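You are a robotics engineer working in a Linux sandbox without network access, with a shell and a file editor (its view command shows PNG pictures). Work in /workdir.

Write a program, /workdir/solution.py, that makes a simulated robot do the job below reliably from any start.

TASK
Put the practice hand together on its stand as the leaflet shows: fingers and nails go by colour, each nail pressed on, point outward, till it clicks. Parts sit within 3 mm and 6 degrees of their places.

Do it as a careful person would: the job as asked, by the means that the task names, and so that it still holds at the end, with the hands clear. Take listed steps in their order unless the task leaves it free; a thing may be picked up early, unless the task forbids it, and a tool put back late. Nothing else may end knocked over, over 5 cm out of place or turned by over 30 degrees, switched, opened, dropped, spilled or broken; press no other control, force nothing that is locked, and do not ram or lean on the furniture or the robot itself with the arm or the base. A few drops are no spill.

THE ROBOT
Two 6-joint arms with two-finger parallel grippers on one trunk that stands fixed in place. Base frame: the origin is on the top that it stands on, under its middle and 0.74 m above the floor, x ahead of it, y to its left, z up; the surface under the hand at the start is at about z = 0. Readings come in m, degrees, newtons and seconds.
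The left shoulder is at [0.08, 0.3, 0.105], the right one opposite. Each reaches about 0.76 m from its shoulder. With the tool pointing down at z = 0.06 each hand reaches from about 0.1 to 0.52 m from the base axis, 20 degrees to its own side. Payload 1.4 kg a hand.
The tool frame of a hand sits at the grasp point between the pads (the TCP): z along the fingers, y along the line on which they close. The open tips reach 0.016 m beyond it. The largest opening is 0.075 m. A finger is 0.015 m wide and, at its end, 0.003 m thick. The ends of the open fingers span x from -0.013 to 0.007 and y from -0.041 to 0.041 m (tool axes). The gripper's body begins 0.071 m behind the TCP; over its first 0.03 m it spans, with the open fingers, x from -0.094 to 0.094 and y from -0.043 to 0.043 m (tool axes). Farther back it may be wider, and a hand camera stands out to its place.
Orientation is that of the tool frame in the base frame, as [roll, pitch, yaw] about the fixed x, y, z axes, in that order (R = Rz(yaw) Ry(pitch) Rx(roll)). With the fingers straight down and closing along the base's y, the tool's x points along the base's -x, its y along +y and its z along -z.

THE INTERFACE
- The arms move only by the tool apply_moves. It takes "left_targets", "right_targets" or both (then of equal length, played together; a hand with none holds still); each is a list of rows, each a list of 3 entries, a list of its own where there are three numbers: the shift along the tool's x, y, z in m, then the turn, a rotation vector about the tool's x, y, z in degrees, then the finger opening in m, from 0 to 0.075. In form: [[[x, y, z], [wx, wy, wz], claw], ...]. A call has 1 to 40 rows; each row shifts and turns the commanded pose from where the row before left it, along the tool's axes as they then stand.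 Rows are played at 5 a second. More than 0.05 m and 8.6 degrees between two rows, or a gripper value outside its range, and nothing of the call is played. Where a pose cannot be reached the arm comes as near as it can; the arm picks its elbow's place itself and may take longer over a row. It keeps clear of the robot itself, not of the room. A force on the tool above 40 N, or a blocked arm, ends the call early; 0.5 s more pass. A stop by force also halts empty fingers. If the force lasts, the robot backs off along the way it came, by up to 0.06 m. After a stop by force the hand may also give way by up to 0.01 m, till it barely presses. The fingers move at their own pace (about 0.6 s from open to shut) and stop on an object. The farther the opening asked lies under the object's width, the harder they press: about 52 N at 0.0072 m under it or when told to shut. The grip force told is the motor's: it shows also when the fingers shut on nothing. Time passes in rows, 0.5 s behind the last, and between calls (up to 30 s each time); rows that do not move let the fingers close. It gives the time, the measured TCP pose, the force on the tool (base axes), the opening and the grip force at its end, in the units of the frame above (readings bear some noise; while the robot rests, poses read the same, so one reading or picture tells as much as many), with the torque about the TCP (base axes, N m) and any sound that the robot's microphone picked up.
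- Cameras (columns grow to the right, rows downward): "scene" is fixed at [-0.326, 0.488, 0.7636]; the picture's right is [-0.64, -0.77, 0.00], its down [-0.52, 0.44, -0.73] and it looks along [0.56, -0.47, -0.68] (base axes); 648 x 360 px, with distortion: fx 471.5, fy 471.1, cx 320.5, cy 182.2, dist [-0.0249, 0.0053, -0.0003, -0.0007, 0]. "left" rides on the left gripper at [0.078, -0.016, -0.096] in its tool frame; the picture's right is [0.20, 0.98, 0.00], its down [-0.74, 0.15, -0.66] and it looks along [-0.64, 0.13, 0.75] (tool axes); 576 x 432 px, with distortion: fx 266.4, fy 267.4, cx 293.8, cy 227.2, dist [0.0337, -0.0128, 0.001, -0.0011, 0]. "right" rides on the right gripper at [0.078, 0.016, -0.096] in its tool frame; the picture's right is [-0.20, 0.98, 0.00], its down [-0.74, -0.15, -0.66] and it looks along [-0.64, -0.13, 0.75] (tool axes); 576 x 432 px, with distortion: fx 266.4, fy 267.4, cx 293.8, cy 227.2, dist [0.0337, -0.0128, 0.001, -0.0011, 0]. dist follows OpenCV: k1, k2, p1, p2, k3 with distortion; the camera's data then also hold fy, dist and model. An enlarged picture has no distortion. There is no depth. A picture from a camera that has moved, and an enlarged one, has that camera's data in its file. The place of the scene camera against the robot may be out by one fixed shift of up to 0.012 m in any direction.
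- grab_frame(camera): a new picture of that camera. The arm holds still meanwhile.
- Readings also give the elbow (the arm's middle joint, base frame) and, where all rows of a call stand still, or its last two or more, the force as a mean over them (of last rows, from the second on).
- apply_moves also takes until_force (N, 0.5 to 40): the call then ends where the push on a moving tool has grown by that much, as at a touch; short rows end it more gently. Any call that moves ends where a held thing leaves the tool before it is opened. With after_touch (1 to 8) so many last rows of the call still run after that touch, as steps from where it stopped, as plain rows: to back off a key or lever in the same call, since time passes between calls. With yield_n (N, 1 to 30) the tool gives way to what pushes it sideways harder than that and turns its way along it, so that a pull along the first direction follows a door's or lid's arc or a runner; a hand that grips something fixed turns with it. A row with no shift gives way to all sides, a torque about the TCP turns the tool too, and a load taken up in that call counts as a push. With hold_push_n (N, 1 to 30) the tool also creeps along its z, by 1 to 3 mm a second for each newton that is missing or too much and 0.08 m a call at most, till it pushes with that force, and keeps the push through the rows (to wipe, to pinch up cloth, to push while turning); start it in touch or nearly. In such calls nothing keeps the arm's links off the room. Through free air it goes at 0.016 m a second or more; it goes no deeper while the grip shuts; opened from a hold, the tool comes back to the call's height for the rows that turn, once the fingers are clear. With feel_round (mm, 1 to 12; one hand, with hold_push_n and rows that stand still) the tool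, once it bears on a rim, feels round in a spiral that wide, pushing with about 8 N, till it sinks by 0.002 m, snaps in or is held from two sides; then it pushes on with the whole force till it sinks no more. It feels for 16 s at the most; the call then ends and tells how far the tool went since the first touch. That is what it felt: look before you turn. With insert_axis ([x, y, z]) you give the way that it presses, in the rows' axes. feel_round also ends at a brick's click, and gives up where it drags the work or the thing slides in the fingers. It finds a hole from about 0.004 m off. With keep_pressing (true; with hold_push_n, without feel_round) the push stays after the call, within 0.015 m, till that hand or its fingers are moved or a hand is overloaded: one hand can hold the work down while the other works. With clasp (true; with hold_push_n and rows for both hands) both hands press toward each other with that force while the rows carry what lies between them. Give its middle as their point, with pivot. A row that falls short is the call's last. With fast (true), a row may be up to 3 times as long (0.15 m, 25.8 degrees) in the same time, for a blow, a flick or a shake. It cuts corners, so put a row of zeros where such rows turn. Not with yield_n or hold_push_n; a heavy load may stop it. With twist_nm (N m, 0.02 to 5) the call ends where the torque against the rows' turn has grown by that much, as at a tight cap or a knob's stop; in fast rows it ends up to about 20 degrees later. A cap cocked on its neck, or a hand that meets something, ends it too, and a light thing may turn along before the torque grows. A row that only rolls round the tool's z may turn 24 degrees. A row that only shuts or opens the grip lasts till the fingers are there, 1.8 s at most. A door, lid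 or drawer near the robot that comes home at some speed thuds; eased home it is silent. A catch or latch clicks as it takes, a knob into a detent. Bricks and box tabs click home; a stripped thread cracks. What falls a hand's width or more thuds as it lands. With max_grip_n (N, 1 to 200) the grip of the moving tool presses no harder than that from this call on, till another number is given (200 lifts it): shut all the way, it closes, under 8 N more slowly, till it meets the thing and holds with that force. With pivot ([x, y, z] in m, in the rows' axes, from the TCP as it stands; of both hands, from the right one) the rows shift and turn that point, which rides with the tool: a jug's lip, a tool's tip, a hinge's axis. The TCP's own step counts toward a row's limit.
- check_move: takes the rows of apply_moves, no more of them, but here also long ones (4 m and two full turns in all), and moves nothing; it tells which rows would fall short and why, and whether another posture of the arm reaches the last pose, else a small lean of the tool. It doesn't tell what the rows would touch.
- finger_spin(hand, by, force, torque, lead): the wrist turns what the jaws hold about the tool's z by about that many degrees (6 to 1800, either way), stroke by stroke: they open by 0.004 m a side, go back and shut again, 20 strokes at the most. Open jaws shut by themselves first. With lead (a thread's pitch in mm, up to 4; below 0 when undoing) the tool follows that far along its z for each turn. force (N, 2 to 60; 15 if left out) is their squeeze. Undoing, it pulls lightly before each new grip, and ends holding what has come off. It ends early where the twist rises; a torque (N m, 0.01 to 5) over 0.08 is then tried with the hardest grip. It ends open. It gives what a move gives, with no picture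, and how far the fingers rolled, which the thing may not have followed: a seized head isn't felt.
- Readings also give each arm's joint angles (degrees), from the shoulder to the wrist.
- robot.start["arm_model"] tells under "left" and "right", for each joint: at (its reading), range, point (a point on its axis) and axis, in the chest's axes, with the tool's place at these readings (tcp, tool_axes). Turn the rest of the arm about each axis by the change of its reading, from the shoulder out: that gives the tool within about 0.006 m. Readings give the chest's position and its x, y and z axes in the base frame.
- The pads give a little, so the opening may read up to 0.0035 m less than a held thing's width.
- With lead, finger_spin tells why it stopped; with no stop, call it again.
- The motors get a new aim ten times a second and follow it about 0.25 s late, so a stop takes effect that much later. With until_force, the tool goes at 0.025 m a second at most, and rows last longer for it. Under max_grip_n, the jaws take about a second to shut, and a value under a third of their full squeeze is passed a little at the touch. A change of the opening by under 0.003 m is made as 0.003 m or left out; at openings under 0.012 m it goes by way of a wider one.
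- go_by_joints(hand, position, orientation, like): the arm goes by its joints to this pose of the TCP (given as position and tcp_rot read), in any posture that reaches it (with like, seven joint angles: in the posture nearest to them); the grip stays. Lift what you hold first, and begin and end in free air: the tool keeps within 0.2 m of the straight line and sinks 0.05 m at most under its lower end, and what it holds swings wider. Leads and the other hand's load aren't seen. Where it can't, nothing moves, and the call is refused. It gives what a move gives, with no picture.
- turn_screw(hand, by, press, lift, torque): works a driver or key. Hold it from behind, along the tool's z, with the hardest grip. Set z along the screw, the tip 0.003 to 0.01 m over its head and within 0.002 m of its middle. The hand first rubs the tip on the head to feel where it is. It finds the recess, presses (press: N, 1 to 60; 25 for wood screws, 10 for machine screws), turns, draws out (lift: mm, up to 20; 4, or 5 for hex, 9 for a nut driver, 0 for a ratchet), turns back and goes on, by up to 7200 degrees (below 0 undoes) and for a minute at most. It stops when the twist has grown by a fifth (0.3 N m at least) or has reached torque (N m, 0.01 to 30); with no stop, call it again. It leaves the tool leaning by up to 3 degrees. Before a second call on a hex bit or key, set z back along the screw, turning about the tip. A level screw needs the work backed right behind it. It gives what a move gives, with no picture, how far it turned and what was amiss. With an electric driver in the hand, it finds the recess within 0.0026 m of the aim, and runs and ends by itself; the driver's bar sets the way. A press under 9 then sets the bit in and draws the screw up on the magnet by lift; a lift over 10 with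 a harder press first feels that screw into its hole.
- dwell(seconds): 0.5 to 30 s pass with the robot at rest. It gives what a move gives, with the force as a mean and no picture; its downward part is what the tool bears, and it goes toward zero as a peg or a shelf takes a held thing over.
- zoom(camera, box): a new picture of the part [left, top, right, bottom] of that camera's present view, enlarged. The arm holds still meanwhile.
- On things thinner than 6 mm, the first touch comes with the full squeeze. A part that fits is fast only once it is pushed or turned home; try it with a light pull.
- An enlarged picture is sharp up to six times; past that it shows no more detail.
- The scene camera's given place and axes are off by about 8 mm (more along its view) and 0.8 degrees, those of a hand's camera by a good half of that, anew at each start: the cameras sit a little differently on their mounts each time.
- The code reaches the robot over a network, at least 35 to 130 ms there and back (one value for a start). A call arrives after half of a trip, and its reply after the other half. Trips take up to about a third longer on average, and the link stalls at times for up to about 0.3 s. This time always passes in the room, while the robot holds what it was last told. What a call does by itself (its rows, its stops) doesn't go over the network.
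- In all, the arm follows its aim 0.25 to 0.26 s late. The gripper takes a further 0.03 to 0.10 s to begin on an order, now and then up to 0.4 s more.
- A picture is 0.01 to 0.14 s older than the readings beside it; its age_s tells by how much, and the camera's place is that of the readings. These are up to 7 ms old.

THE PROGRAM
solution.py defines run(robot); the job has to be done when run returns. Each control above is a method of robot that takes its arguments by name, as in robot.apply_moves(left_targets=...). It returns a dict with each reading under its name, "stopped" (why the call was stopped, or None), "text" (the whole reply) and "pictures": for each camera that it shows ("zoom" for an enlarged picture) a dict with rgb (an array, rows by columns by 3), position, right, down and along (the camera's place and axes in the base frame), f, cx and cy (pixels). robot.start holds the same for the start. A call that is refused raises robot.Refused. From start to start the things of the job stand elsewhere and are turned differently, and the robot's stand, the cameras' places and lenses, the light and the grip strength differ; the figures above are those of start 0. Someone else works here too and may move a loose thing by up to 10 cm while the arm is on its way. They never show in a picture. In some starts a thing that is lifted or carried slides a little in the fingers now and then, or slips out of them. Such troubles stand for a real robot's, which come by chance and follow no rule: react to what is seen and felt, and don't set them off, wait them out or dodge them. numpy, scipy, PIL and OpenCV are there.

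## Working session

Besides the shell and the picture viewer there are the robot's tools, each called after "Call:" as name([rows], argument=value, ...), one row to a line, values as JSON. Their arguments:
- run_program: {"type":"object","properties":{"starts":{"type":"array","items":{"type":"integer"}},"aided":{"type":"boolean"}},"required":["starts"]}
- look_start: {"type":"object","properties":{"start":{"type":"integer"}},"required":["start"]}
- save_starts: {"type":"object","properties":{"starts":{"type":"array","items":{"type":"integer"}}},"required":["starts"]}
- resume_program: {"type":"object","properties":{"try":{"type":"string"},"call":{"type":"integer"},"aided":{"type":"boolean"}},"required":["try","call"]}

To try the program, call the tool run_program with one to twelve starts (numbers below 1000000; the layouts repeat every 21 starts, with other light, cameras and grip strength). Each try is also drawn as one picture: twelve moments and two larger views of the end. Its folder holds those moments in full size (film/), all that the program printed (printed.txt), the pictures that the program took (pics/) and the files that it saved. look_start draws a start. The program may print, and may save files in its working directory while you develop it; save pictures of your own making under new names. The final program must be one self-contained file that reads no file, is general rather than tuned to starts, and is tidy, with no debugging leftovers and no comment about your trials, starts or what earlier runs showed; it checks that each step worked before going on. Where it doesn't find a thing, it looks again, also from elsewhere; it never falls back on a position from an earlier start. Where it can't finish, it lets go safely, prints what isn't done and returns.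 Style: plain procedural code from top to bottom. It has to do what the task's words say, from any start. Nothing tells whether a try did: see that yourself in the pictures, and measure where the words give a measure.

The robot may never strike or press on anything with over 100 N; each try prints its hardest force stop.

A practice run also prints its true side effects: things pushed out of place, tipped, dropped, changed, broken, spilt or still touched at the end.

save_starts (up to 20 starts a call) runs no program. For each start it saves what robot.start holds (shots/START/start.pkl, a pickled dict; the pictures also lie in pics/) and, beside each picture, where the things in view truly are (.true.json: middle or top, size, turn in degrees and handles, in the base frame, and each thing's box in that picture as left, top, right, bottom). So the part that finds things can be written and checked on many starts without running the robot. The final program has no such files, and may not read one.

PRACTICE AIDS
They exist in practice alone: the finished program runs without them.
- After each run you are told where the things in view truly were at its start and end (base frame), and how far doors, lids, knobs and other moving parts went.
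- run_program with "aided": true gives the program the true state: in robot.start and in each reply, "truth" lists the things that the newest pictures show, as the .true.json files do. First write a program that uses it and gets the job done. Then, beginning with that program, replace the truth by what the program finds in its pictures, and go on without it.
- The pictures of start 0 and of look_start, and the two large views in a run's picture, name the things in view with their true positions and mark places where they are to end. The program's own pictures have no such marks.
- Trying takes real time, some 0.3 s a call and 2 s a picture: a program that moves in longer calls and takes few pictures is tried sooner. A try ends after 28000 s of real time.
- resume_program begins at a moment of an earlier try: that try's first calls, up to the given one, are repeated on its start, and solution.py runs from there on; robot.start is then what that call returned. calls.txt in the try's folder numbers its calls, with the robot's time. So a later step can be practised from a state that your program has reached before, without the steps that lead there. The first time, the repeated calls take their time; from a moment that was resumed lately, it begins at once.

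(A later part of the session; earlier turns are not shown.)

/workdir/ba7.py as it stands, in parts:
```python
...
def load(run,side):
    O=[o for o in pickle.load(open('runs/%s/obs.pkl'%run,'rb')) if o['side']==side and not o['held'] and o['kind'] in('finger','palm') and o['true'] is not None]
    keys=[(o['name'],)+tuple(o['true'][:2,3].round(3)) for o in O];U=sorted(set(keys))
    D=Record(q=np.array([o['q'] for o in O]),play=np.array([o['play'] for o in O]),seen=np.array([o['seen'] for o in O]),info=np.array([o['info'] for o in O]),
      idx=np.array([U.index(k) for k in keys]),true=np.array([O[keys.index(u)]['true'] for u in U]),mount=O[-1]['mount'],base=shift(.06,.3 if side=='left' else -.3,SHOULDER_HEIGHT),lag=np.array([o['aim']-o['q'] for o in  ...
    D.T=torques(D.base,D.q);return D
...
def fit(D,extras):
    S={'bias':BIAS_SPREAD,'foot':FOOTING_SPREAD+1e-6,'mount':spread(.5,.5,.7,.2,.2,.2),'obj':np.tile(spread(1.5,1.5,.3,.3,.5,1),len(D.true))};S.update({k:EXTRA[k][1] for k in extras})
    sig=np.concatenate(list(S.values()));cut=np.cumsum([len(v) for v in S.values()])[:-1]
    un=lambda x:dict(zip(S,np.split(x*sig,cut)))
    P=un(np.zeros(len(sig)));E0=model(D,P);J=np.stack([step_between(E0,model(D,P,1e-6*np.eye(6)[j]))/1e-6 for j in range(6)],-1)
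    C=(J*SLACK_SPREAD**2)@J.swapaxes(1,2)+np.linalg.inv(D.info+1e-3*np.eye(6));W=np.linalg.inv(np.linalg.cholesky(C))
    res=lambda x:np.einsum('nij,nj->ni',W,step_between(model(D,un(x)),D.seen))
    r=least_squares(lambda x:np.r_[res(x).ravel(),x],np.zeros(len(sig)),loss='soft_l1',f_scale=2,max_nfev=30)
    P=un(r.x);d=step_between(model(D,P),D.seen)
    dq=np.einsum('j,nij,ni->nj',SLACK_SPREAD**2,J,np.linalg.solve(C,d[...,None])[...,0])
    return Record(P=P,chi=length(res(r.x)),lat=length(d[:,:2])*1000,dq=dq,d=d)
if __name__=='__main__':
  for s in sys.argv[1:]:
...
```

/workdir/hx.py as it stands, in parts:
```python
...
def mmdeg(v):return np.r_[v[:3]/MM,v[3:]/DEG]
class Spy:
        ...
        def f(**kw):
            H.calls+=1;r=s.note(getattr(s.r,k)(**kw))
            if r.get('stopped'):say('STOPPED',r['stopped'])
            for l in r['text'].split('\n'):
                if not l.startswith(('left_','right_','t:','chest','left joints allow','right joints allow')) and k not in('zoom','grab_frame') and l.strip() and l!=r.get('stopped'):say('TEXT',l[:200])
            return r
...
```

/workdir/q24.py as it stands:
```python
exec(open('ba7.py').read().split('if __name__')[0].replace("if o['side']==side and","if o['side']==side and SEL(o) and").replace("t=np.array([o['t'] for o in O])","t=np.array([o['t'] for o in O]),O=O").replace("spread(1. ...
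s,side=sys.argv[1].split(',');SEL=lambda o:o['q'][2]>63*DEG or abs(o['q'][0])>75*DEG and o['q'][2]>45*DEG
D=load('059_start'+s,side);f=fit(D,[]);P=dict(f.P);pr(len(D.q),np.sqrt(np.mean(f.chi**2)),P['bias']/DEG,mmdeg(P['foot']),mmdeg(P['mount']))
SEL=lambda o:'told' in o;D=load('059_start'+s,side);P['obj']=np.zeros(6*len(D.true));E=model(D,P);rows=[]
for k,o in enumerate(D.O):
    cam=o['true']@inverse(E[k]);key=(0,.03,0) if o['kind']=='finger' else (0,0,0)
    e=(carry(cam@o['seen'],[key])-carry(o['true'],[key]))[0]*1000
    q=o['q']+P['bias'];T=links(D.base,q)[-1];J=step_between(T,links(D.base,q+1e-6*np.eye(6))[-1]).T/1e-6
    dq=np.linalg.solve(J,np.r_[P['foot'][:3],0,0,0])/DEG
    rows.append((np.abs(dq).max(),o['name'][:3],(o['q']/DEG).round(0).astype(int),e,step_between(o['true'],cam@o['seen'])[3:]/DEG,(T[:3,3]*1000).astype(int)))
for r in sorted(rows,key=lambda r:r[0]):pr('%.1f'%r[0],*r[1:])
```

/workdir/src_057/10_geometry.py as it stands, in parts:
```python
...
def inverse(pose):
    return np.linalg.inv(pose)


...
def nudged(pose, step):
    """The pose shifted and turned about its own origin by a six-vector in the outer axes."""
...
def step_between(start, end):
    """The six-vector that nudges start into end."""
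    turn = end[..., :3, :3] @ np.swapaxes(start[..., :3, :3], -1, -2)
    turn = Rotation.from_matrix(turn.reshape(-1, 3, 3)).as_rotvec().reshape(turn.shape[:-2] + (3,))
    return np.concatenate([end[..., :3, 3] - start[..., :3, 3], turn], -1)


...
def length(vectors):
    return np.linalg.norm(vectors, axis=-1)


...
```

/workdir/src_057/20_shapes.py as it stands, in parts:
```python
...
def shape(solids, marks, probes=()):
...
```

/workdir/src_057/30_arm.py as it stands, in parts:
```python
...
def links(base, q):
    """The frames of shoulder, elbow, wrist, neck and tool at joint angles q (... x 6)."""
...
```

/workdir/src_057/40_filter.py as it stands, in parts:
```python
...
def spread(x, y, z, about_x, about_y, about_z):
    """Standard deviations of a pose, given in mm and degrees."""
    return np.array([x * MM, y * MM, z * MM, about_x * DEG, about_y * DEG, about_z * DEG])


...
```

```bash
cd /workdir && cat > ba8.py <<'EOF'
exec(open('ba7.py').read().split('if __name__')[0].replace("spread(1.5,1.5,.3,.3,.5,1)","spread(.7,.7,.3,.3,.5,.7)"))
def jac(base,q):
    T=links(base,q)[-1]
    return np.stack([step_between(T,links(base,q+1e-6*np.eye(6)[j])[-1])/1e-6 for j in range(6)],-1)
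def solve(J,v,lam,w):
    W=np.array([1,1,1,w,w,w]);J=J*W[:,None];v=v*W
    return (J.swapaxes(-1,-2)@np.linalg.solve(J@J.swapaxes(-1,-2)+lam**2*np.eye(6),np.broadcast_to(v,J.shape[:-1])[...,None]))[...,0]
def limit(dq,V):
    c=V['c']*DEG
    if V['lim']=='clip':return np.clip(dq,-c,c)
    if V['lim']=='max':return dq*np.minimum(1,c/(np.abs(dq).max(-1,keepdims=True)+1e-12))
    if V['lim']=='norm':return dq*np.minimum(1,c/(length(dq)[:,None]+1e-12))
    return dq
V={}
def model(D,P,dq=0):
    e=P['bias']+GIVE*D.T+LOADED_PLAY*np.tanh(D.T/.05)+TRAILING_PLAY*D.play+dq
    q=D.q+e;s=np.r_[P['foot'][:3],0,0,0];base=nudged(D.base,P['foot']*(0,0,0,1,1,1))
    if V['at']=='exact':
        T=links(nudged(D.base,P['foot']),q)[-1]
    else:
        if V['at']=='read':d=limit(solve(jac(base,D.q),s,V['lam'],V['w']),V)
        elif V['at']=='bias':d=limit(solve(jac(base,q),s,V['lam'],V['w']),V)
        elif V['at'] in('true','mid'):
            d=0
            for _ in range(4):d=limit(solve(jac(base,q+d*(1 if V['at']=='true' else .5)),s,V['lam'],V['w']),V)
        T=links(base,q+d)[-1]
    return inverse(T@nudged(D.mount,P['mount']))@nudged(D.true,P['obj'].reshape(-1,6))[D.idx]
def score(f):return np.mean(np.minimum(f.chi,8)**2)
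if __name__=='__main__':
    DS=[load('059_start1036','right'),load('059_start1043','left'),load('059_start1048','right')]
    import itertools,time
    vs=[dict(at='exact')]+[dict(at=a,lim=l,c=c,lam=1e-4,w=.3) for a in('bias','true') for l,c in(('clip',8.6),('max',8.6),('norm',10.5))]+[dict(at=a,lim=None,c=0,lam=lam,w=.3) for a in('bias','true') for lam in(.01,.03)]
    for v in vs:
        V.clear();V.update(v);t=time.time();F=[fit(D,[]) for D in DS];pr(v,*['%.2f'%score(f) for f in F],'%.0fs'%(time.time()-t),flush=True)
EOF
timeout 560 python3 ba8.py
```

```text
{'at': 'exact'} 21.97 2.46 5.90 1s
{'at': 'bias', 'lim': 'clip', 'c': 8.6, 'lam': 0.0001, 'w': 0.3} 22.50 7.72 6.72 7s
{'at': 'bias', 'lim': 'max', 'c': 8.6, 'lam': 0.0001, 'w': 0.3} 10.23 1.90 4.49 7s
{'at': 'bias', 'lim': 'norm', 'c': 10.5, 'lam': 0.0001, 'w': 0.3} 11.57 1.90 4.40 7s
{'at': 'true', 'lim': 'clip', 'c': 8.6, 'lam': 0.0001, 'w': 0.3} 26.26 5.09 18.14 20s
{'at': 'true', 'lim': 'max', 'c': 8.6, 'lam': 0.0001, 'w': 0.3} 9.10 2.00 5.36 22s
{'at': 'true', 'lim': 'norm', 'c': 10.5, 'lam': 0.0001, 'w': 0.3} 9.52 1.94 5.58 22s
{'at': 'bias', 'lim': None, 'c': 0, 'lam': 0.01, 'w': 0.3} 19.38 3.17 5.91 7s
{'at': 'bias', 'lim': None, 'c': 0, 'lam': 0.03, 'w': 0.3} 20.17 2.30 6.04 5s
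{'at': 'true', 'lim': None, 'c': 0, 'lam': 0.01, 'w': 0.3} 27.02 2.12 6.49 23s
{'at': 'true', 'lim': None, 'c': 0, 'lam': 0.03, 'w': 0.3} 20.50 2.28 5.92 26s
```

```bash
cd /workdir && python3 - <<'EOF'
s=open('ba8.py').read()
s=s.replace("(np.abs(dq).max(-1,keepdims=True)+1e-12))","(np.abs(dq).max(-1,keepdims=True)+1e-12))**V.get('p',1)").replace("(length(dq)[:,None]+1e-12))","(length(dq)[:,None]+1e-12))**V.get('p',1)")
open('ba8.py','w').write(s)
EOF
cat > q25.py <<'EOF'
exec(open('ba8.py').read().split("if __name__=='__main__':\n    DS")[0])
import time
DS=[load('059_start1036','right'),load('059_start1043','left'),load('059_start1048','right')]
vs=[dict(at='bias',lim='max',c=c,p=p,lam=1e-4,w=.3) for p,c in((1,6),(1,7),(1.5,7.5),(1.5,8.6),(2,8.6),(2,9.5),(3,9),(3,10))]+[dict(at='true',lim='max',c=c,p=1,lam=1e-4,w=.3) for c in(7,)]+[dict(at='read',lim='max',c=c,p=p,lam=1e-4,w=.3) for p,c in((1,7),(2,8.6))]
for v in vs:
    V.clear();V.update(v);t=time.time();F=[fit(D,[]) for D in DS];pr(v,*['%.2f'%score(f) for f in F],'%.0fs'%(time.time()-t),flush=True)
EOF
timeout 560 python3 q25.py; timeout 100 python3 q24.py 1036,right | tail -32
```

```text
{'at': 'bias', 'lim': 'max', 'c': 6, 'p': 1, 'lam': 0.0001, 'w': 0.3} 12.93 1.90 4.68 6s
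{'at': 'bias', 'lim': 'max', 'c': 7, 'p': 1, 'lam': 0.0001, 'w': 0.3} 11.76 1.97 4.45 6s
{'at': 'bias', 'lim': 'max', 'c': 7.5, 'p': 1.5, 'lam': 0.0001, 'w': 0.3} 10.65 2.14 4.49 6s
{'at': 'bias', 'lim': 'max', 'c': 8.6, 'p': 1.5, 'lam': 0.0001, 'w': 0.3} 9.58 2.30 4.38 7s
{'at': 'bias', 'lim': 'max', 'c': 8.6, 'p': 2, 'lam': 0.0001, 'w': 0.3} 9.37 2.56 4.39 7s
{'at': 'bias', 'lim': 'max', 'c': 9.5, 'p': 2, 'lam': 0.0001, 'w': 0.3} 8.87 2.74 4.36 6s
{'at': 'bias', 'lim': 'max', 'c': 9, 'p': 3, 'lam': 0.0001, 'w': 0.3} 9.34 3.09 4.46 6s
{'at': 'bias', 'lim': 'max', 'c': 10, 'p': 3, 'lam': 0.0001, 'w': 0.3} 9.16 3.36 4.52 6s
{'at': 'true', 'lim': 'max', 'c': 7, 'p': 1, 'lam': 0.0001, 'w': 0.3} 10.78 1.92 5.10 17s
{'at': 'read', 'lim': 'max', 'c': 7, 'p': 1, 'lam': 0.0001, 'w': 0.3} 11.82 1.84 4.46 6s
{'at': 'read', 'lim': 'max', 'c': 8.6, 'p': 2, 'lam': 0.0001, 'w': 0.3} 9.36 2.53 4.35 6s
8.6 gre [ 71  42  37  81 -28 -24] [ 1.7  2.3 -0.4] [ 1.1  0.4 -0.7] [152 141 168]
8.7 pal [  9  42  67  33 -11  86] [0.6 0.3 1.7] [ 0.2  0.2 -0.4] [ 611 -136   84]
8.7 yel [ 40  39  60  82 -41 -50] [ 2.2 -4.3  4. ] [-1.3  0.8  0.3] [300   9 105]
8.8 blu [ 48  41  55  60 -32  -4] [ 3.5 -0.9  1.4] [-0.2  0.8 -0.1] [322 105 118]
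9.0 yel [ 42  38  53  78 -19  35] [2.9 0.3 1.6] [-0.2  2.2 -0.1] [319  34 136]
9.5 pur [ 62  46  42  82 -22 -75] [ 3.2 -0.8  1.6] [-0.3  0.4 -0.3] [258 118 108]
9.5 pal [ 24  42  58  43  19 109] [ 5.2 -2.2  0.8] [-0.2 -1.3 -0.4] [604 -74 115]
9.8 pur [ 62  48  42  82 -20  -5] [ 4.2 -1.4  3.8] [-1.7  1.6  0.3] [217 103 102]
9.9 gre [ 62  50  47  79 -41  48] [ 6.   2.4 -1.5] [ 3.5  0.8 -1. ] [153 150 116]
10.1 yel [ 54  47  46  77 -16  -5] [6.2 0.7 0.8] [ 0.6  3.5 -0.1] [284  79  91]
10.3 yel [ 62  51  40  82 -11 -56] [ 8.2 -2.7  5.8] [-3.5 -0.4  0.3] [276  99  81]
10.4 pur [ 56  46  44  82 -27  17] [ 5.9 -0.5  3.3] [-3.6 -1.3 -0.2] [225 100 122]
10.5 pal [  26   49   58   28   -5 -105] [ 6.8 -3.   3.7] [-0.3 -0.5 -0.7] [646 -48  89]
10.7 blu [ 48  46  46  69 -14  38] [ 8.  -0.9  3.7] [-0.1  0.9 -0.7] [332  98 103]
10.9 yel [ 67  54  35  82   8 -44] [ 8.6 -1.2  3.6] [-2.7 -5.5 -0.1] [296 101  90]
11.1 pal [20 48 54 30 18 98] [ 8.6 -4.3  2.9] [-0.1 -1.2 -0.6] [663 -91 110]
11.8 yel [ 58  51  40  81 -13 -55] [10.9 -0.3  3.1] [-1.  -1.1 -0.2] [309  86  79]
12.0 blu [ 39  46  47  66 -38 -10] [12.3  0.5  1. ] [ 1.5 -0.1 -1.3] [371  69 111]
12.8 blu [ 60  52  36  76 -15 -51] [13.4  0.3  1.1] [ 1.4 -0.  -1.2] [300 127  83]
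13.3 gre [ 72  55  30  80 -18  -1] [11.1  3.7 -0.3] [ 0.3 -0.6 -0.9] [163 165  98]
13.5 pal [ 35  54  44  44  24 -92] [12.4 -4.8  4.8] [ 0.1 -0.7 -1. ] [612 -44 114]
13.6 pal [ 16  50  46  41  -3 102] [12.5 -5.4  5. ] [ 0.2 -1.2 -0.8] [650 -84 118]
14.3 blu [ 38  51  44  62 -53 -13] [15.6 -1.8  2.9] [ 0.1  0.7 -0.2] [373  99 114]
15.2 pal [  6  54  43  37 -19  84] [15.1 -6.8  5.4] [ 0.1 -1.3 -1.1] [ 671 -141  115]
18.4 pal [17 53 37 54  6 67] [17.  -6.8  9. ] [-0.1 -1.2 -1.4] [ 616 -112   99]
18.4 yel [ 43  56  35  82 -28  54] [16.9 -1.3  4.9] [ 3.7  0.3 -1.1] [327  97 100]
18.7 blu [ 32  54  36  73 -36  60] [20.8 -2.   3.5] [ 1.5  0.8 -1. ] [414  68 129]
18.8 blu [ 34  53  35  71 -28  89] [19.4 -1.3  3. ] [ 3.9  2.1 -1. ] [433  91 136]
18.9 pal [ 32  56  35  57  12 -99] [17.5 -7.   7. ] [ 0.2 -0.9 -1.4] [607 -57 112]
20.0 blu [ 48  51  30  80 -17  52] [19.  -2.2  7.7] [-0.3  1.7 -1.4] [329 112 140]
22.1 pal [ 23  57  33  58   1 -82] [19.2 -8.6  8.2] [ 0.1 -0.8 -1.5] [ 621 -117   93]
26.4 pal [ 26  61  30  52   5 -77] [20.9 -9.6  8. ] [ 0.  -0.9 -1.6] [635 -81  82]
```

```bash
cd /workdir && cat > q26.py <<'EOF'
exec(open('ba8.py').read().split("if __name__=='__main__':\n    DS")[0])
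D=load('059_start1036','right')
V.update(at='bias',lim='max',c=8.6,p=1,lam=1e-4,w=.3);f=fit(D,[]);P=f.P
pr(P['bias']/DEG,mmdeg(P['foot']),mmdeg(P['mount']));pr((P['obj'].reshape(-1,6)[:,:3]*1000).round(1).tolist())
q=D.q+P['bias'];dq=solve(jac(D.base,q),np.r_[P['foot'][:3],0,0,0],1e-4,.3)/DEG
for k in np.argsort(np.abs(dq).max(1)):
    if f.chi[k]>2.5 or k%4==0:pr('%.1f'%np.abs(dq[k]).max(),'t%d'%D.t[k],D.idx[k],(D.q[k]/DEG).round(0).astype(int),'%.1f'%f.chi[k],(f.dq[k]/DEG).round(1).tolist())
EOF
timeout 300 python3 q26.py
```

```text
[ 1.   0.5  0.5  4.1  2.  -0.1] [26.4  1.3 -1.4 -0.  -0.9 -0. ] [-0.1  0.4  0.1  0.3 -0.1 -0.1]
[[0.2, -0.7, -0.3], [-0.7, -2.0, -0.2], [0.3, 1.1, 0.1], [-0.4, -1.8, 0.0], [0.3, -4.2, 0.7], [0.4, -1.5, 0.2]]
3.3 t180 0 [ 70  30  77  54  13 -99] 3.4 [-0.1, -0.0, -0.0, -0.1, 0.1, 0.1]
3.5 t278 3 [ 76  33  54  81   6 -16] 2.9 [-0.0, 0.0, 0.0, 0.1, 0.1, -0.0]
3.6 t268 3 [72 31 66 77 -4  1] 2.9 [0.0, -0.0, -0.0, -0.0, 0.0, -0.0]
3.6 t301 5 [ 61  14  90  52   2 -63] 3.4 [0.0, 0.0, 0.0, 0.0, -0.1, 0.2]
3.8 t351 4 [ 77  29  61  78 -20  34] 2.7 [0.0, 0.0, 0.0, 0.1, -0.0, -0.0]
4.1 t349 4 [ 76  31  67  72 -34  16] 1.8 [0.0, 0.0, 0.0, 0.0, 0.0, 0.0]
4.3 t229 1 [ 72  36  59  68 -10  59] 1.3 [0.0, -0.0, -0.0, -0.0, -0.0, 0.0]
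4.4 t106 5 [72 13 90 64 17 99] 1.1 [-0.0, 0.0, 0.0, 0.1, -0.0, 0.0]
4.5 t178 0 [  58   23   90   35   -8 -107] 1.7 [-0.0, -0.0, -0.0, -0.0, 0.0, 0.1]
5.0 t50 2 [39 14 88 45 29 31] 4.2 [-0.1, -0.0, -0.0, 0.0, 0.3, 0.3]
5.1 t118 3 [  68   38   63   81  -15 -110] 2.0 [0.0, -0.0, -0.0, 0.0, 0.0, 0.0]
5.1 t118 1 [  68   38   63   81  -15 -110] 2.9 [-0.0, -0.0, -0.0, -0.1, 0.0, 0.1]
5.5 t295 3 [72 48 44 84  9 -5] 3.5 [-0.0, -0.0, 0.0, 0.1, 0.1, -0.1]
5.7 t298 3 [ 68  38  57  80 -16 -56] 1.1 [0.0, -0.0, -0.0, 0.0, -0.0, 0.0]
5.7 t100 4 [ 60  -7  95  76 -28   5] 2.2 [0.1, 0.0, 0.0, 0.1, -0.1, 0.0]
5.7 t100 4 [ 60  -7  95  76 -28   5] 1.5 [0.0, 0.0, 0.0, 0.1, -0.0, -0.0]
5.7 t273 3 [61 30 60 74 -7 81] 3.3 [-0.0, 0.0, 0.0, 0.1, 0.0, 0.1]
5.8 t130 5 [ 84  -9 139  -2  28 -11] 3.4 [0.0, 0.0, 0.1, 0.2, -0.1, 0.1]
5.8 t130 1 [ 84  -9 139  -2  28 -11] 3.0 [-0.0, 0.0, 0.1, 0.2, 0.0, -0.1]
5.8 t130 0 [ 84  -9 139  -2  28 -11] 3.1 [-0.0, 0.0, 0.1, 0.2, 0.0, 0.2]
5.8 t130 5 [ 84  -9 139  -2  28 -11] 2.9 [0.0, 0.0, 0.1, 0.1, -0.1, 0.1]
6.1 t218 0 [ 62  42  57  48  16 -32] 2.8 [-0.1, -0.0, -0.0, 0.0, 0.1, -0.1]
6.2 t364 4 [ 70  42  56  83 -32 -41] 1.0 [0.0, -0.0, -0.0, -0.0, 0.0, -0.0]
6.7 t226 1 [ 62  35  67  59 -37  58] 2.5 [-0.0, -0.0, -0.0, -0.1, -0.0, 0.0]
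7.1 t183 0 [ 53  33  67  58 -17 -73] 2.9 [0.0, -0.0, -0.0, -0.0, -0.1, 0.0]
7.1 t187 0 [55 38 60 54  6 -9] 3.0 [-0.1, -0.0, -0.0, -0.1, 0.1, 0.1]
7.3 t239 1 [ 73  42  39  78 -16 -40] 1.5 [-0.0, -0.0, -0.0, -0.0, 0.0, -0.0]
7.3 t123 3 [ 59  31  85  75 -61 -91] 1.3 [0.0, -0.0, -0.0, 0.0, -0.1, -0.1]
7.5 t135 2 [  29   33   93   -1   12 -109] 4.7 [-0.2, -0.0, -0.0, -0.1, 0.2, 0.1]
8.3 t316 5 [61 44 49 73 -7  1] 3.6 [-0.0, -0.0, -0.0, -0.0, 0.1, -0.0]
9.3 t29 2 [ 23  21  61  83 -19  10] 3.5 [-0.1, -0.0, -0.0, -0.1, 0.2, 0.2]
9.3 t307 5 [ 47  39  66  73 -42 -41] 4.1 [-0.1, -0.0, -0.1, -0.3, 0.0, -0.2]
10.6 t290 3 [ 62  46  42  82 -22 -75] 2.6 [-0.0, 0.0, -0.0, -0.2, 0.0, -0.2]
10.6 t146 2 [  8  41  75  11 -27 108] 7.9 [-0.3, -0.1, -0.1, -0.3, 0.3, 0.1]
10.7 t287 3 [ 62  48  42  82 -20  -5] 2.5 [-0.0, -0.0, -0.0, -0.2, -0.0, -0.1]
10.7 t190 0 [ 48  41  55  60 -32  -4] 3.3 [-0.1, -0.0, -0.1, -0.2, 0.1, -0.2]
10.8 t333 5 [ 67  54  35  82   8 -44] 5.5 [0.1, -0.0, -0.0, 0.0, -0.2, 0.2]
10.9 t251 1 [ 62  50  47  79 -41  48] 2.4 [0.0, -0.0, -0.0, -0.0, -0.1, -0.0]
11.0 t309 5 [ 40  39  60  82 -41 -50] 6.0 [-0.2, -0.0, -0.1, -0.4, 0.1, -0.2]
11.1 t321 5 [ 62  51  40  82 -11 -56] 3.5 [0.1, -0.0, -0.0, -0.0, -0.2, 0.0]
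11.3 t313 5 [ 42  38  53  78 -19  35] 4.3 [-0.2, -0.0, -0.0, -0.2, 0.2, -0.1]
11.5 t338 5 [ 54  47  46  77 -16  -5] 2.4 [-0.0, 0.0, 0.0, 0.1, 0.1, -0.0]
11.8 t149 2 [  9  42  67  33 -11  86] 7.1 [-0.3, -0.1, -0.1, -0.3, 0.3, 0.2]
12.0 t284 3 [ 56  46  44  82 -27  17] 2.8 [-0.0, -0.0, -0.0, -0.2, 0.0, -0.2]
12.2 t151 2 [ 24  42  58  43  19 109] 4.5 [-0.2, -0.1, -0.1, -0.1, 0.2, 0.2]
13.1 t244 1 [ 72  55  30  80 -18  -1] 3.3 [0.1, 0.0, 0.1, 0.2, -0.1, 0.0]
13.1 t335 5 [ 58  51  40  81 -13 -55] 2.7 [0.0, 0.0, 0.0, 0.1, -0.0, -0.0]
14.0 t209 0 [ 60  52  36  76 -15 -51] 2.6 [0.1, 0.0, 0.0, 0.1, -0.1, 0.0]
18.1 t155 2 [ 16  50  46  41  -3 102] 2.6 [0.1, 0.0, 0.0, -0.0, -0.1, 0.1]
21.0 t157 2 [  6  54  43  37 -19  84] 4.0 [0.2, 0.0, 0.0, 0.1, -0.1, 0.0]
22.3 t327 5 [ 43  56  35  82 -28  54] 5.5 [0.2, 0.0, -0.0, -0.2, -0.2, -0.0]
23.4 t170 2 [ 32  56  35  57  12 -99] 5.1 [0.2, 0.1, 0.1, 0.2, -0.2, -0.1]
24.0 t201 0 [ 34  53  35  71 -28  89] 4.0 [0.1, 0.0, -0.0, -0.1, -0.1, 0.0]
24.0 t198 0 [ 32  54  36  73 -36  60] 4.1 [0.2, 0.0, 0.0, 0.1, -0.2, -0.0]
24.3 t204 0 [ 48  51  30  80 -17  52] 5.6 [0.2, 0.0, 0.1, 0.2, -0.2, -0.0]
24.3 t160 2 [17 53 37 54  6 67] 7.5 [0.2, 0.1, 0.1, 0.3, -0.3, -0.2]
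28.5 t166 2 [ 23  57  33  58   1 -82] 6.9 [0.2, 0.1, 0.1, 0.3, -0.3, -0.2]
33.3 t168 2 [ 26  61  30  52   5 -77] 8.2 [0.3, 0.1, 0.1, 0.3, -0.4, -0.0]
```

```bash
cd /workdir && python3 - <<'EOF'
s=open('ba8.py').read()
s=s.replace("s=np.r_[P['foot'][:3],0,0,0];base=nudged(D.base,P['foot']*(0,0,0,1,1,1))","base=D.base;s=step_between(links(base,q)[-1],links(nudged(base,P['foot']),q)[-1])")
s=s.replace("np.broadcast_to(v,J.shape[:-1])","v").replace("V={}","V={};FOOTING_SPREAD=spread(15,4,4,.5,1,1.5)")
open('ba8.py','w').write(s)
EOF
cat > q25.py <<'EOF'
exec(open('ba8.py').read().split("if __name__=='__main__':\n    DS")[0])
import time
DS=[load('059_start1036','right'),load('059_start1043','left'),load('059_start1048','right')]
vs=[dict(at='bias',lim='max',c=c,p=p,lam=1e-4,w=.3) for p,c in((1,7),(1,8.6),(1.5,8.6),(2,8.6),(2,9.5),(3,9.5))]+[dict(at='bias',lim='norm',c=c,p=p,lam=1e-4,w=.3) for p,c in((1,10),(2,11))]+[dict(at='true',lim='max',c=c,p=1,lam=1e-4,w=.3) for c in(8,)]
for v in vs:
    V.clear();V.update(v);t=time.time();F=[fit(D,[]) for D in DS];pr(v,*['%.2f'%score(f) for f in F],'%.0fs'%(time.time()-t),flush=True)
    if v['c']==8.6 and v['p']!=1.5:
        for f in F:pr('    ',(f.P['bias']/DEG).round(1),mmdeg(f.P['foot']))
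EOF
timeout 560 python3 q25.py
```

```text
{'at': 'bias', 'lim': 'max', 'c': 7, 'p': 1, 'lam': 0.0001, 'w': 0.3} 3.86 1.43 4.49 8s
{'at': 'bias', 'lim': 'max', 'c': 8.6, 'p': 1, 'lam': 0.0001, 'w': 0.3} 3.90 1.36 4.41 7s
     [ 1.8  0.3  0.7  4.2  2.  -0.4] [20.5  5.6 -3.9  0.2 -1.3 -1.6]
     [-0.5 -0.3  0.1 -3.2 -0.1  0.8] [-12.8  -1.5  -0.4  -0.3  -0.5   0.5]
     [0.7 0.4 0.4 4.2 0.2 3.2] [20.  -1.1 -5.7 -0.3 -1.2 -0.4]
{'at': 'bias', 'lim': 'max', 'c': 8.6, 'p': 1.5, 'lam': 0.0001, 'w': 0.3} 4.47 1.41 4.44 8s
{'at': 'bias', 'lim': 'max', 'c': 8.6, 'p': 2, 'lam': 0.0001, 'w': 0.3} 5.26 1.54 4.58 8s
     [ 1.  -0.1  1.2  3.6  2.1 -0.4] [18.8  4.2 -1.4 -0.1 -0.9 -0.9]
     [-0.5 -0.3  0.3 -3.2 -0.1  0.8] [-11.9  -1.9  -0.   -0.2  -0.6   0.5]
     [0.1 0.6 0.5 4.1 0.3 3.2] [19.7 -1.4 -5.8 -0.2 -1.4  0.2]
{'at': 'bias', 'lim': 'max', 'c': 9.5, 'p': 2, 'lam': 0.0001, 'w': 0.3} 5.61 1.62 4.50 7s
{'at': 'bias', 'lim': 'max', 'c': 9.5, 'p': 3, 'lam': 0.0001, 'w': 0.3} 7.14 1.90 4.63 7s
{'at': 'bias', 'lim': 'norm', 'c': 10, 'p': 1, 'lam': 0.0001, 'w': 0.3} 3.84 1.36 4.46 8s
{'at': 'bias', 'lim': 'norm', 'c': 11, 'p': 2, 'lam': 0.0001, 'w': 0.3} 5.10 1.53 4.58 9s
{'at': 'true', 'lim': 'max', 'c': 8, 'p': 1, 'lam': 0.0001, 'w': 0.3} 4.51 1.46 5.25 26s
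```

```bash
cd /workdir && cat > q27.py <<'EOF'
exec(open('ba8.py').read().split("if __name__=='__main__':\n    DS")[0])
import time,glob
FOOTING_SPREAD=spread(15,3,3,.4,.8,.9)
for r in sorted(glob.glob('runs/057_start*/obs.pkl')):
  for side in('left','right'):
    try:D=load(r.split('/')[1],side)
    except Exception as e:continue
    if len(D.q)>160:
        k=np.linspace(0,len(D.q)-1,160).astype(int)
        for n in('q','play','seen','info','idx','lag','t','T'):setattr(D,n,getattr(D,n)[k])
    o=[]
    for v in(dict(at='exact'),dict(at='bias',lim='max',c=8.2,p=1,lam=1e-4,w=.3)):
        V.clear();V.update(v);f=fit(D,[]);o.append('%.2f'%score(f))
    pr(r[14:18],side[0],len(D.q),*o,(f.P['bias']/DEG).round(1),mmdeg(f.P['foot']),flush=True)
EOF
timeout 570 python3 q27.py
```

```text
1030 l 45 4.50 2.83 [ 0.  -0.2  0.  -2.5 -2.1  0.1] [-9.7 -2.7  0.6  0.3 -0.5 -0.7]
1030 r 95 2.23 2.29 [ 0.1  0.   0.2  1.2 -1.  -1.8] [ 5.5  0.3 -1.9 -0.1 -0.5 -0.4]
1031 l 78 3.03 3.02 [ 0.   0.3  0.7  1.  -0.3 -0.6] [ 7.3 -0.5 -1.6  0.1 -1.3 -0. ]
1031 r 106 3.67 3.67 [ 0.   0.2 -0.1  1.1 -0.3  1.3] [ 4.6 -1.9 -2.4 -0.1 -0.8 -0. ]
1033 l 160 41.22 40.93 [-0.1 -0.1 -0.5 -1.2  0.5 -2.3] [-11.5  -3.4 -16.7  -2.   -1.    1.1]
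1033 r 160 23.53 23.57 [ 0.1  0.1  0.1  1.5 -0.2  3.1] [ 8.1 -4.6 -4.2 -0.  -0.8  0.1]
1034 l 97 2.37 2.37 [ 0.1 -0.2  0.  -0.6  0.6  1. ] [-2.1 -0.5 -0.6  0.2 -0.3  0.1]
1034 r 42 1.79 1.78 [-0.1  0.4  0.7  1.2 -0.3  0.9] [ 7.8 -2.3 -1.3 -0.2 -1.2  0.2]
1035 l 155 42.90 43.16 [-0.8 -0.8 -0.1 -2.3 -1.1  1.1] [-12.7  -1.5 -18.4   0.2  -1.5   0.5]
1035 r 160 27.77 27.75 [ 0.5  0.6 -0.2  1.   1.4 -2.3] [ 2.7  0.5 -5.3 -0.  -1.5  0.1]
1036 l 71 3.73 3.55 [-0.1 -0.1  0.  -1.7  1.  -1. ] [-7.4  1.6 -0.8  0.1 -0.6  0.3]
1036 r 160 9.10 22.95 [0.5 0.2 0.5 3.7 2.3 0.1] [22.7  1.3 -0.5 -0.1 -0.4  0.4]
1038 l 78 3.66 3.58 [-0.1 -0.3  0.4 -0.2 -1.7 -2.7] [ 1.  -0.9 -3.5 -0.1 -0.6 -0.3]
1038 r 40 9.83 9.86 [ 0.2  0.4  0.8 -0.1  2.  -0.2] [ 0.5  4.9  1.7 -0.4 -1.5  0.3]
1040 l 85 3.77 3.78 [ 0.2  0.   0.3 -0.3  1.4 -3.1] [ 0.4  3.2 -0.7  0.1 -0.7  0.2]
1040 r 43 3.04 3.05 [ 0.1  0.6  0.2  1.1  0.2 -4.2] [ 6.   1.4 -2.4 -0.1 -1.3  0.2]
1041 l 23 2.35 2.36 [ 0.1 -0.   0.3 -0.   1.6 -4.6] [-0.3  4.8 -0.9  0.2 -0.8  0.3]
1041 r 100 3.57 3.56 [-0.1  0.4  0.3  1.3 -0.1 -0.6] [ 7.6  1.  -2.1 -0.2 -0.8 -0.2]
1042 l 11 2.03 2.01 [-0.1  0.3 -0.2 -0.2 -1.9  5.1] [-0.1 -4.3  0.5  0.2 -0.4 -0.3]
1042 r 122 2.69 2.64 [-0.5  0.   0.4  1.1 -2.   1.3] [ 5.5 -3.8 -4.  -0.1 -1.1 -0. ]
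1043 l 79 3.38 2.50 [-0.6 -0.4  0.1 -3.2 -0.2  0.7] [-12.4  -1.4  -0.   -0.2  -0.4   0.6]
1043 r 81 1.82 1.82 [ 0.1  0.3  0.6  0.3 -0.   2.2] [ 4.3 -1.4 -1.  -0.  -1.1 -0.1]
1049 l 46 2.14 2.14 [-0.  -0.1  1.  -1.6 -0.1 -1.4] [-3.2  0.3  0.8  0.1 -0.9  0.1]
1049 r 55 1.78 1.78 [-0.   0.3  0.2 -2.5 -0.2  4.2] [-9.8 -2.1 -0.3 -0.2 -1.2 -0.2]
```

```bash
cd /workdir && cat src/80_planning.py src/90_job.py; grep -n "readings_for\|true_links\|tool_pose(arm, \|errors" src/*.py | grep -v "^src/30\|^src/40"
```

```text
# ---------------------------------------------------------------- choosing grasps
# Few grasps reach both where a part lies and its seat. Where none does, the part is put down on a
# free spot and taken anew, by either hand. Costs count in such steps.

STANDOFF = 0.06
PAD = np.array([1.1, 0, 9.5]) * MM
# By kind: the part's width, its weight and the jaws' squeeze in N; how far it is lifted, how high it
# hovers before it is seated, how far it may then be rolled, the point of it that goes in first,
# and how closely its seat holds it.
HANDLING = {
    "palm": Record(width=0.046, weight=1.4, squeeze=30, rise=0.03, hover=0.0235, roll=6 * DEG, key=(0, 0, 0),
                   fit=certainty(0.6, 0.6, 0.15, 0.15, 0.15, 1)),
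    "finger": Record(width=0.017, weight=0.1, squeeze=30, rise=0.03, hover=0.025, roll=16 * DEG, key=(0, 0, 0),
                     fit=certainty(0.7, 0.7, 0.15, 0.3, 0.5, np.inf)),
    "nail": Record(width=0.015, weight=0.0, squeeze=50, rise=0.024, hover=0.0093, roll=2.5 * DEG,
                   key=(0, TAB_MIDDLE * MM, -TAB_DEPTH * MM), fit=certainty(0.5, 0.7, 2, 3, 3, 4))}


def opening_for(width):
    return 1.28 * width + 7 * MM


def jaw_poses(turns, tilts, leans, width):
    """Tool poses round a thing of some width at the origin, with the jaws' lowest corner level with it.

    A tilt is about the closing line and lifts the camera; a lean is across it and lifts one jaw.
    """
    depth = 6 * MM * (np.cos(tilts) + np.abs(np.sin(tilts)))
    height = np.abs(np.sin(leans)) * width / 2
    return shift(z=height) @ spin(Z, turns) @ spin(X, leans) @ shift(z=depth) @ DOWN @ spin(Y, tilts) @ shift(*-PAD)


def grasps_of(body):
    """Tool poses in a part's frame that take it across its width, and what each costs for its lean."""
    if body.kind == "palm":
        places, most_tilt, most_lean = (-45, -54, -62), 36, 0
    elif body.kind == "finger":
        places, most_tilt, most_lean = (0.55 * SLOT_PLACES[body.colour] + 3,), 36, 32
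    else:
        places, most_tilt, most_lean = (-2.5,), 54, 24
    places, turns, tilts, leans = combinations(places, (-90, 90), np.arange(-most_tilt, most_tilt + 1, 9),
                                               np.arange(-most_lean, most_lean + 1, 8))
    floors = np.minimum(0.8 - 0.2 * np.abs(leans), -0.4) - np.abs(tilts) / 60 if body.kind == "nail" else 2.5
    tools = shift(0, places * MM, floors * MM) @ jaw_poses(turns * DEG, tilts * DEG, leans * DEG, HANDLING[body.kind].width)
    gripper = carry(tools, np.vstack([jaw_points(HANDLING[body.kind].width + 5 * MM), GRIPPER_POINTS]))
    fits = (gap_to_solids(body.shape.solids, gripper) > 0).all(-1) | (body.kind != "palm")
    costs = (0.4 * np.abs(leans / 8) ** 3 if body.kind == "nail" else (leans / 20) ** 2) + np.abs(places - places[0]) / 60
    return Record(tools=tools[fits], costs=costs[fits])


def strain(room, arm, body, tools, reserve=0.0, shut=False):
    """What it costs an arm to work on a part at tool poses: endless where it is out of reach or blocked.

    It costs more near poses at which the arm has had a setback.
    """
    flat, handling = tools.reshape(-1, 4, 4), HANDLING[body.kind]
    q = readings_for(arm, np.stack([flat, raised(flat, handling.rise)]))
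    spare = joint_room(q).min(0) + reserve
    gaps, opening = np.full((2, len(flat)), -1.0), arm.gape if arm.load is body else opening_for(handling.width)
    for index in np.array_split(np.flatnonzero(spare > 0), len(flat) // 4000 + 1):
        gaps[:, index] = clearance(room, arm, q[0, index], 0.0 if shut else opening) + reserve / DEG * MM
    costs = np.exp(-np.abs(spare) / (3 * DEG)) + 0.5 * np.exp(-np.abs(gaps[0]) / (1.5 * MM)) + (gaps[1] < 0)
    costs += 0.3 * ((np.arcsin(flat[:, Z, X]) - 8 * DEG) / (40 * DEG)) ** 4
    for failure in arm.failures:
        costs += np.exp(-(length(flat[:, :3, 3] - failure[:3, 3]) / 0.03) ** 2 - ((flat - failure)[:, :3, :3] ** 2).sum((1, 2)) / 0.2)
    return np.where(gaps[0] > 0, costs, np.inf).reshape(tools.shape[:-2])


def seat_of(body):
    return place_of(body.parent) @ body.seat


def seats_for(body):
    """The seat on the parent, also rolled a little either way, and what each roll costs."""
    handling, shares = HANDLING[body.kind], np.linspace(-1, 1, 5)
    key = shift(*handling.key)
    return body.seat @ key @ spin(Y, shares * handling.roll) @ inverse(key), 1.2 * shares ** 2


def seat_costs(room, arm, body, grasps, reserve=0.0):
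    """What it costs an arm to seat a part that it holds by any of some grasps (seats x grasps).

    The camera should see the palm's or the finger's seat. How a nail lies in the jaws shows only from low down,
    and best from behind it.
    """
    seats, costs = seats_for(body)
    tools = (place_of(body.parent) @ seats)[:, None] @ grasps
    tilts, leans = np.arcsin(grasps[:, Z, X]), np.arcsin(grasps[:, Z, Y])
    in_front = grasps[:, Y, X] > 0
    if body.kind == "nail":
        blind = 0.6 * (np.maximum(tilts / DEG + np.where(in_front, 9, -4), 0) / 9) ** 2
        awkward = (tilts / (32 * DEG)) ** 2 + (leans / (18 * DEG)) ** 4
    else:
        blind = 0.4 * (in_front != (body.kind == "palm"))
        awkward = 0.3 * (((tilts - 5 * DEG) / (28 * DEG)) ** 2 + (leans / (20 * DEG)) ** 4)
    return costs[:, None] + blind + awkward + strain(room, arm, body, tools, reserve)


def family_of(job, body):
    """A body and all that sits on it."""
    return [body] + [each for part in job.things if part.parent is body and part.seated for each in family_of(job, part)]


def free_spots(job, room, body, count):
    """Poses in which a part could lie on bare table, well away from all else."""
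    crowded = cv2.dilate((room.heights > 0).astype(np.uint8), disc(0.016 / FINE)[1])
    crowded |= cv2.distanceTransform(job.table.astype(np.uint8), cv2.DIST_L2, 5) * FINE < 0.05
    crowded |= cv2.distanceTransform((room.heights < 0.04).astype(np.uint8), cv2.DIST_L2, 5) * FINE < 0.07
    places = map_points(FINE)[crowded == 0]
    places = places[np.min([length(places - arm.foot) for arm in job.arms], 0) < 0.55]
    places = places[job.random.integers(len(places), size=6 * count)]
    spots = shift(*places.T) @ spin(Z, job.random.uniform(-np.pi, np.pi, len(places))) @ rests_of(body)[0]
    return spots[crowded[cells_of(carry(spots, body.shape.points), FINE)].max(-1) == 0][:count]


def plan_for(job, body):
    """What it costs to finish a part from each grasp of each arm, and from each of some free spots."""
    grasps, family = grasps_of(body), family_of(job, body)
    room, seat_room = survey_room(job, family), survey_room(job, family + [body.parent] * (body.kind == "nail"))
    spots = free_spots(job, room, body, 60000 // len(grasps.tools))[:600]
    held = np.array([seat_costs(seat_room, arm, body, grasps.tools).min(0) for arm in job.arms])
    at_spots = np.stack([strain(room, arm, body, spots[:, None] @ grasps.tools) for arm in job.arms], 1)
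    for _ in range(3):
        lying = np.sort((at_spots + grasps.costs + held).reshape(len(spots), -1), 1)[:, :2].mean(1) + 1
        held = np.minimum(held, (at_spots + lying[:, None, None]).min(0))
    return Record(room=room, seat_room=seat_room, grasps=grasps.tools, spots=spots, held=held + grasps.costs, lying=lying)


def ways_down(plan, body):
    """Poses in which a held part could be put down, as it usually lies or else rolled, and what each then costs."""
    rolls = np.arange(-174, 181, 6) if body.kind != "palm" else np.zeros(0)
    rests = np.vstack([rests_of(body)[:1], rolled(body, rolls)])
    poses = (plan.spots @ inverse(rests[0]))[:, None] @ rests
    costs = np.minimum(plan.lying, 50 * length(plan.spots[:, :3, 3]))[:, None] + np.r_[0, 1.5 + np.abs(rolls) / 5]
    return poses.reshape(-1, 4, 4), costs.ravel()


def cheapest(job, costs, grasps):
    """The arm and the grasp with the least cost."""
    which, grasp = np.unravel_index(costs.argmin(), costs.shape)
    if not np.isfinite(costs[which, grasp]):
        raise Setback("neither arm can reach")
    return job.arms[which], grasps[grasp]

# ---------------------------------------------------------------- the job

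def new_camera(job, name):
    picture = job.robot.start["pictures"][name]
    camera = new_body(job, name, "camera")
    camera.focal, camera.centre = picture["f"], np.array([picture["cx"], picture["cy"]])
    camera.size = np.array(picture["rgb"].shape[1::-1], float)
    camera.nominal, camera.gains, camera.brightness = picture_pose(picture), np.ones(3, np.float32), 0.55
    return camera


def add_arm(job, side, foot):
    start = job.robot.start
    read, base = read_pose(start, side), shift(*foot, SHOULDER_HEIGHT)
    opening = float(np.clip(start[side + "_opening"], 0, WIDE_OPEN))
    q = joints_for(base, read)
    arm = Record(side=side, foot=np.r_[foot, 0], base=base, q=q, aim=q, lead=USUAL_LEAD, band=FRICTION_BAND, adrift=True,
                 play=np.zeros(6), errors=np.r_[np.zeros(12), USUAL_FOOTING], opening=opening, grip=opening,
                 slots=claim_slots(job, np.r_[BIAS_SPREAD, SLACK_SPREAD, FOOTING_SPREAD]), load=None, width=0.0, gape=opening, misses=0, tried=None, failures=[],
                 angles=start[side + "_joint angles"])
    job.arms.append(arm)
    arm.jaws = new_body(job, side + " jaws", "jaws")
    assume(job, arm.jaws, np.eye(4), np.zeros(6), arm)
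    learn(job, job.trunk, arm.jaws, read, certainty(2.5, 2.5, 2.5, np.inf, np.inf, np.inf))
    arm.camera = new_camera(job, side)
    arm.camera.nominal = inverse(read) @ arm.camera.nominal
    assume(job, arm.camera, arm.camera.nominal, spread(5, 5, 5, 0.4, 0.4, 0.4), arm)


def new_job(robot):
    job = Record(robot=robot, covariance=np.zeros((0, 0)), bodies=[], arms=[], time=0.0, handled=0, ground=[],
                 random=np.random.default_rng(0))
    job.trunk = new_body(job, "trunk", "trunk", trunk_shape())
    job.trunk.pose = np.eye(4)
    add_arm(job, "left", (0.06, 0.3))
    add_arm(job, "right", (0.06, -0.3))
    job.scene = new_camera(job, "scene")
    assume(job, job.scene, job.scene.nominal, spread(10, 10, 10, 0.7, 0.7, 0.7))
    job.leaflet = new_body(job, "leaflet", "leaflet", leaflet_shape())
    job.stand = new_body(job, "stand", "stand", stand_shape())
    job.holder = new_body(job, "tip holder", "holder", holder_shape())
    job.palm = new_body(job, "palm", "palm", palm_shape())
    job.fingers = [new_body(job, colour + " finger", "finger", finger_shape(colour), colour) for colour in COLOURS]
    job.nails = [new_body(job, colour + " nail", "nail", nail_shape(colour), colour) for colour in COLOURS]
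    job.palm.parent, job.palm.seat = job.stand, seat_on_stand()
    for finger, nail in zip(job.fingers, job.nails):
        finger.parent, finger.seat = job.palm, seat_on_palm(finger.colour)
        nail.parent, nail.seat = finger, seat_on_finger(nail.colour)
    job.part, job.parts = job.palm, [job.palm] + job.fingers + job.nails
    job.things = [job.leaflet, job.stand, job.holder] + job.parts
    job.table = hull_map(np.array([arm.foot for arm in job.arms]), 0.03)
    map_free_space(job)
    return job

src/10_geometry.py:3:Poses are 4x4 matrices in metres. One Kalman filter holds the arms' joint errors, the
src/50_seeing.py:219:    """A fit's information, with the errors that no number of edge points averages out."""
src/50_seeing.py:221:    errors = np.diag(spread(0.1, 0.1, 0.1, 0.25, 0.25, 0.25))
src/50_seeing.py:222:    errors[:, :3] += np.cross(errors[:, 3:], fit.pose[:3, 3] - fit.middle)
src/50_seeing.py:223:    errors = np.vstack([errors, np.r_[0.006 * length(fit.middle) * sight, 0, 0, 0]])
src/50_seeing.py:224:    return np.linalg.solve(np.eye(6) + fit.information @ errors.T @ errors, fit.information)
src/60_moving.py:130:    path = readings_for(arm, np.array(tools))
src/70_room.py:73:    shoulder, elbow, _, neck, tool = true_links(arm, q)
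src/70_room.py:187:    q = readings_for(arm, tools)
src/80_planning.py:59:    q = readings_for(arm, np.stack([flat, raised(flat, handling.rise)]))
src/85_handling.py:6:    return joint_room(readings_for(arm, tool)) > -JOINT_RESERVE / 2
src/85_handling.py:26:    path = readings_for(arm, tools)
src/85_handling.py:162:    q = readings_for(arm, raised(nudged(place_of(body.parent) @ seat @ inverse(body.pose), steps), 0.05))
src/86_helping.py:25:        q = readings_for(arm, np.array([tools, tools @ shift(z=-STANDOFF)]))
src/86_helping.py:41:        giving = arm_balls(giver, readings_for(giver, poses @ inverse(body.pose)))[0][:, None, :-3]
src/86_helping.py:55:    travel(job, giver, readings_for(giver, pose @ inverse(body.pose)))
src/86_helping.py:58:    travel(job, taker, readings_for(taker, place_of(body) @ grasp @ shift(z=-STANDOFF)))
src/86_helping.py:102:    q = readings_for(arm, np.array([body.pose, raised(body.pose, PINCH_DROP)])[:, None, None] @ tools)
src/90_job.py:19:                 play=np.zeros(6), errors=np.r_[np.zeros(12), USUAL_FOOTING], opening=opening, grip=opening,
src/95_run.py:118:    """Learn an arm's errors by looking at the same things in several postures, first from afar."""
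```

```bash
cd /workdir && cat > q28.py <<'EOF'
exec(open('ba8.py').read().split("if __name__=='__main__':\n    DS")[0])
FOOTING_SPREAD=spread(15,3,3,.4,.8,.9)
D0=load('059_start1036','right')
NEW=dict(at='bias',lim='max',c=8.2,p=1,lam=1e-4,w=.3)
V.update(NEW);f0=fit(D0,[]);pr(score(f0),(f0.P['bias']/DEG).round(1),mmdeg(f0.P['foot']))
D=load('057_start1036','right');pr(len(D.q),D.t.max())
k=D.t<1500
for n in('q','play','seen','info','idx','lag','t','T'):setattr(D,n,getattr(D,n)[k])
U,D.idx=np.unique(D.idx,return_inverse=True);D.true=D.true[U]
for v in(dict(at='exact'),NEW):
    V.clear();V.update(v);f=fit(D,[]);pr(len(D.q),score(f),(f.P['bias']/DEG).round(1),mmdeg(f.P['foot']))
P=f.P;q=D.q+P['bias'];dq=solve(jac(D.base,q),step_between(links(D.base,q)[-1],links(nudged(D.base,P['foot']),q)[-1]),1e-4,.3)/DEG
for k in np.argsort(np.abs(dq).max(1)):
    if f.chi[k]>4 or k%6==0:pr('%.1f'%np.abs(dq[k]).max(),'t%d'%D.t[k],D.idx[k],(D.q[k]/DEG).round(0).astype(int),'%.1f'%f.chi[k],(f.dq[k]/DEG).round(1).tolist(),'%.1f'%f.lat[k])
EOF
timeout 570 python3 q28.py
```

```text
3.8869762700734642 [ 1.7  0.3  0.6  4.2  2.  -0.4] [20.   5.4 -4.3  0.3 -1.3 -1.6]
177 5026.6
83 11.49159880697712 [ 0.2  0.7 -0.2  5.2  2.5  0. ] [19.2  4.7 -7.8  0.6 -1.2  0.4]
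83 2.6681963127932997 [ 1.8  0.3  0.6  4.2  2.1 -0.5] [20.   6.1 -5.6  0.3 -1.3 -1.6]
3.7 t123 12 [ 80  38  63  80 -11  87] 0.9 [0.0, -0.0, 0.0, 0.0, -0.0, 0.0] 0.5
4.3 t106 2 [ 63 -10 101  72 -22  20] 1.0 [0.0, -0.0, -0.0, -0.0, -0.1, -0.0] 2.8
4.3 t112 9 [ 71   2 104  59  11 107] 1.7 [-0.0, 0.0, 0.0, 0.0, 0.0, -0.0] 1.0
6.0 t30 7 [ 23  21  61  83 -19  10] 2.1 [-0.0, 0.0, 0.0, 0.0, 0.1, 0.1] 2.2
8.0 t118 9 [ 36  42  68  82 -31 106] 1.1 [0.0, -0.0, -0.0, 0.0, -0.0, 0.0] 0.1
8.0 t427 5 [ 17  38  67  73   2 107] 3.1 [-0.1, -0.0, -0.0, -0.0, 0.1, 0.1] 1.4
9.2 t1057 17 [ 36  43  58  67 -31 -76] 4.3 [-0.1, 0.0, -0.0, -0.2, 0.2, -0.0] 0.8
9.5 t459 5 [29 44 58 79  1 59] 1.0 [-0.0, 0.0, -0.0, -0.0, 0.0, -0.1] 0.5
10.1 t975 17 [ 36  45  54  69 -30 -75] 2.6 [0.0, 0.0, 0.0, 0.1, -0.0, -0.1] 0.5
11.3 t500 5 [ 40  49  48  75 -11 -70] 0.9 [0.0, -0.0, 0.0, 0.0, -0.0, 0.0] 0.1
11.8 t760 5 [ 28  52  51  48 -14 -26] 1.8 [0.1, -0.0, -0.0, -0.0, -0.0, 0.1] 0.9
11.9 t163 7 [ 20  54  53  14 -29 -78] 0.8 [0.0, -0.0, -0.0, -0.0, -0.0, 0.0] 0.3
14.6 t542 5 [ 41  52  39  72  -3 -53] 0.9 [0.0, -0.0, 0.0, 0.0, -0.0, 0.1] 0.5
16.0 t730 5 [ 29  52  39  61 -15 -25] 0.8 [-0.0, -0.0, -0.0, -0.0, 0.0, 0.1] 0.3
```

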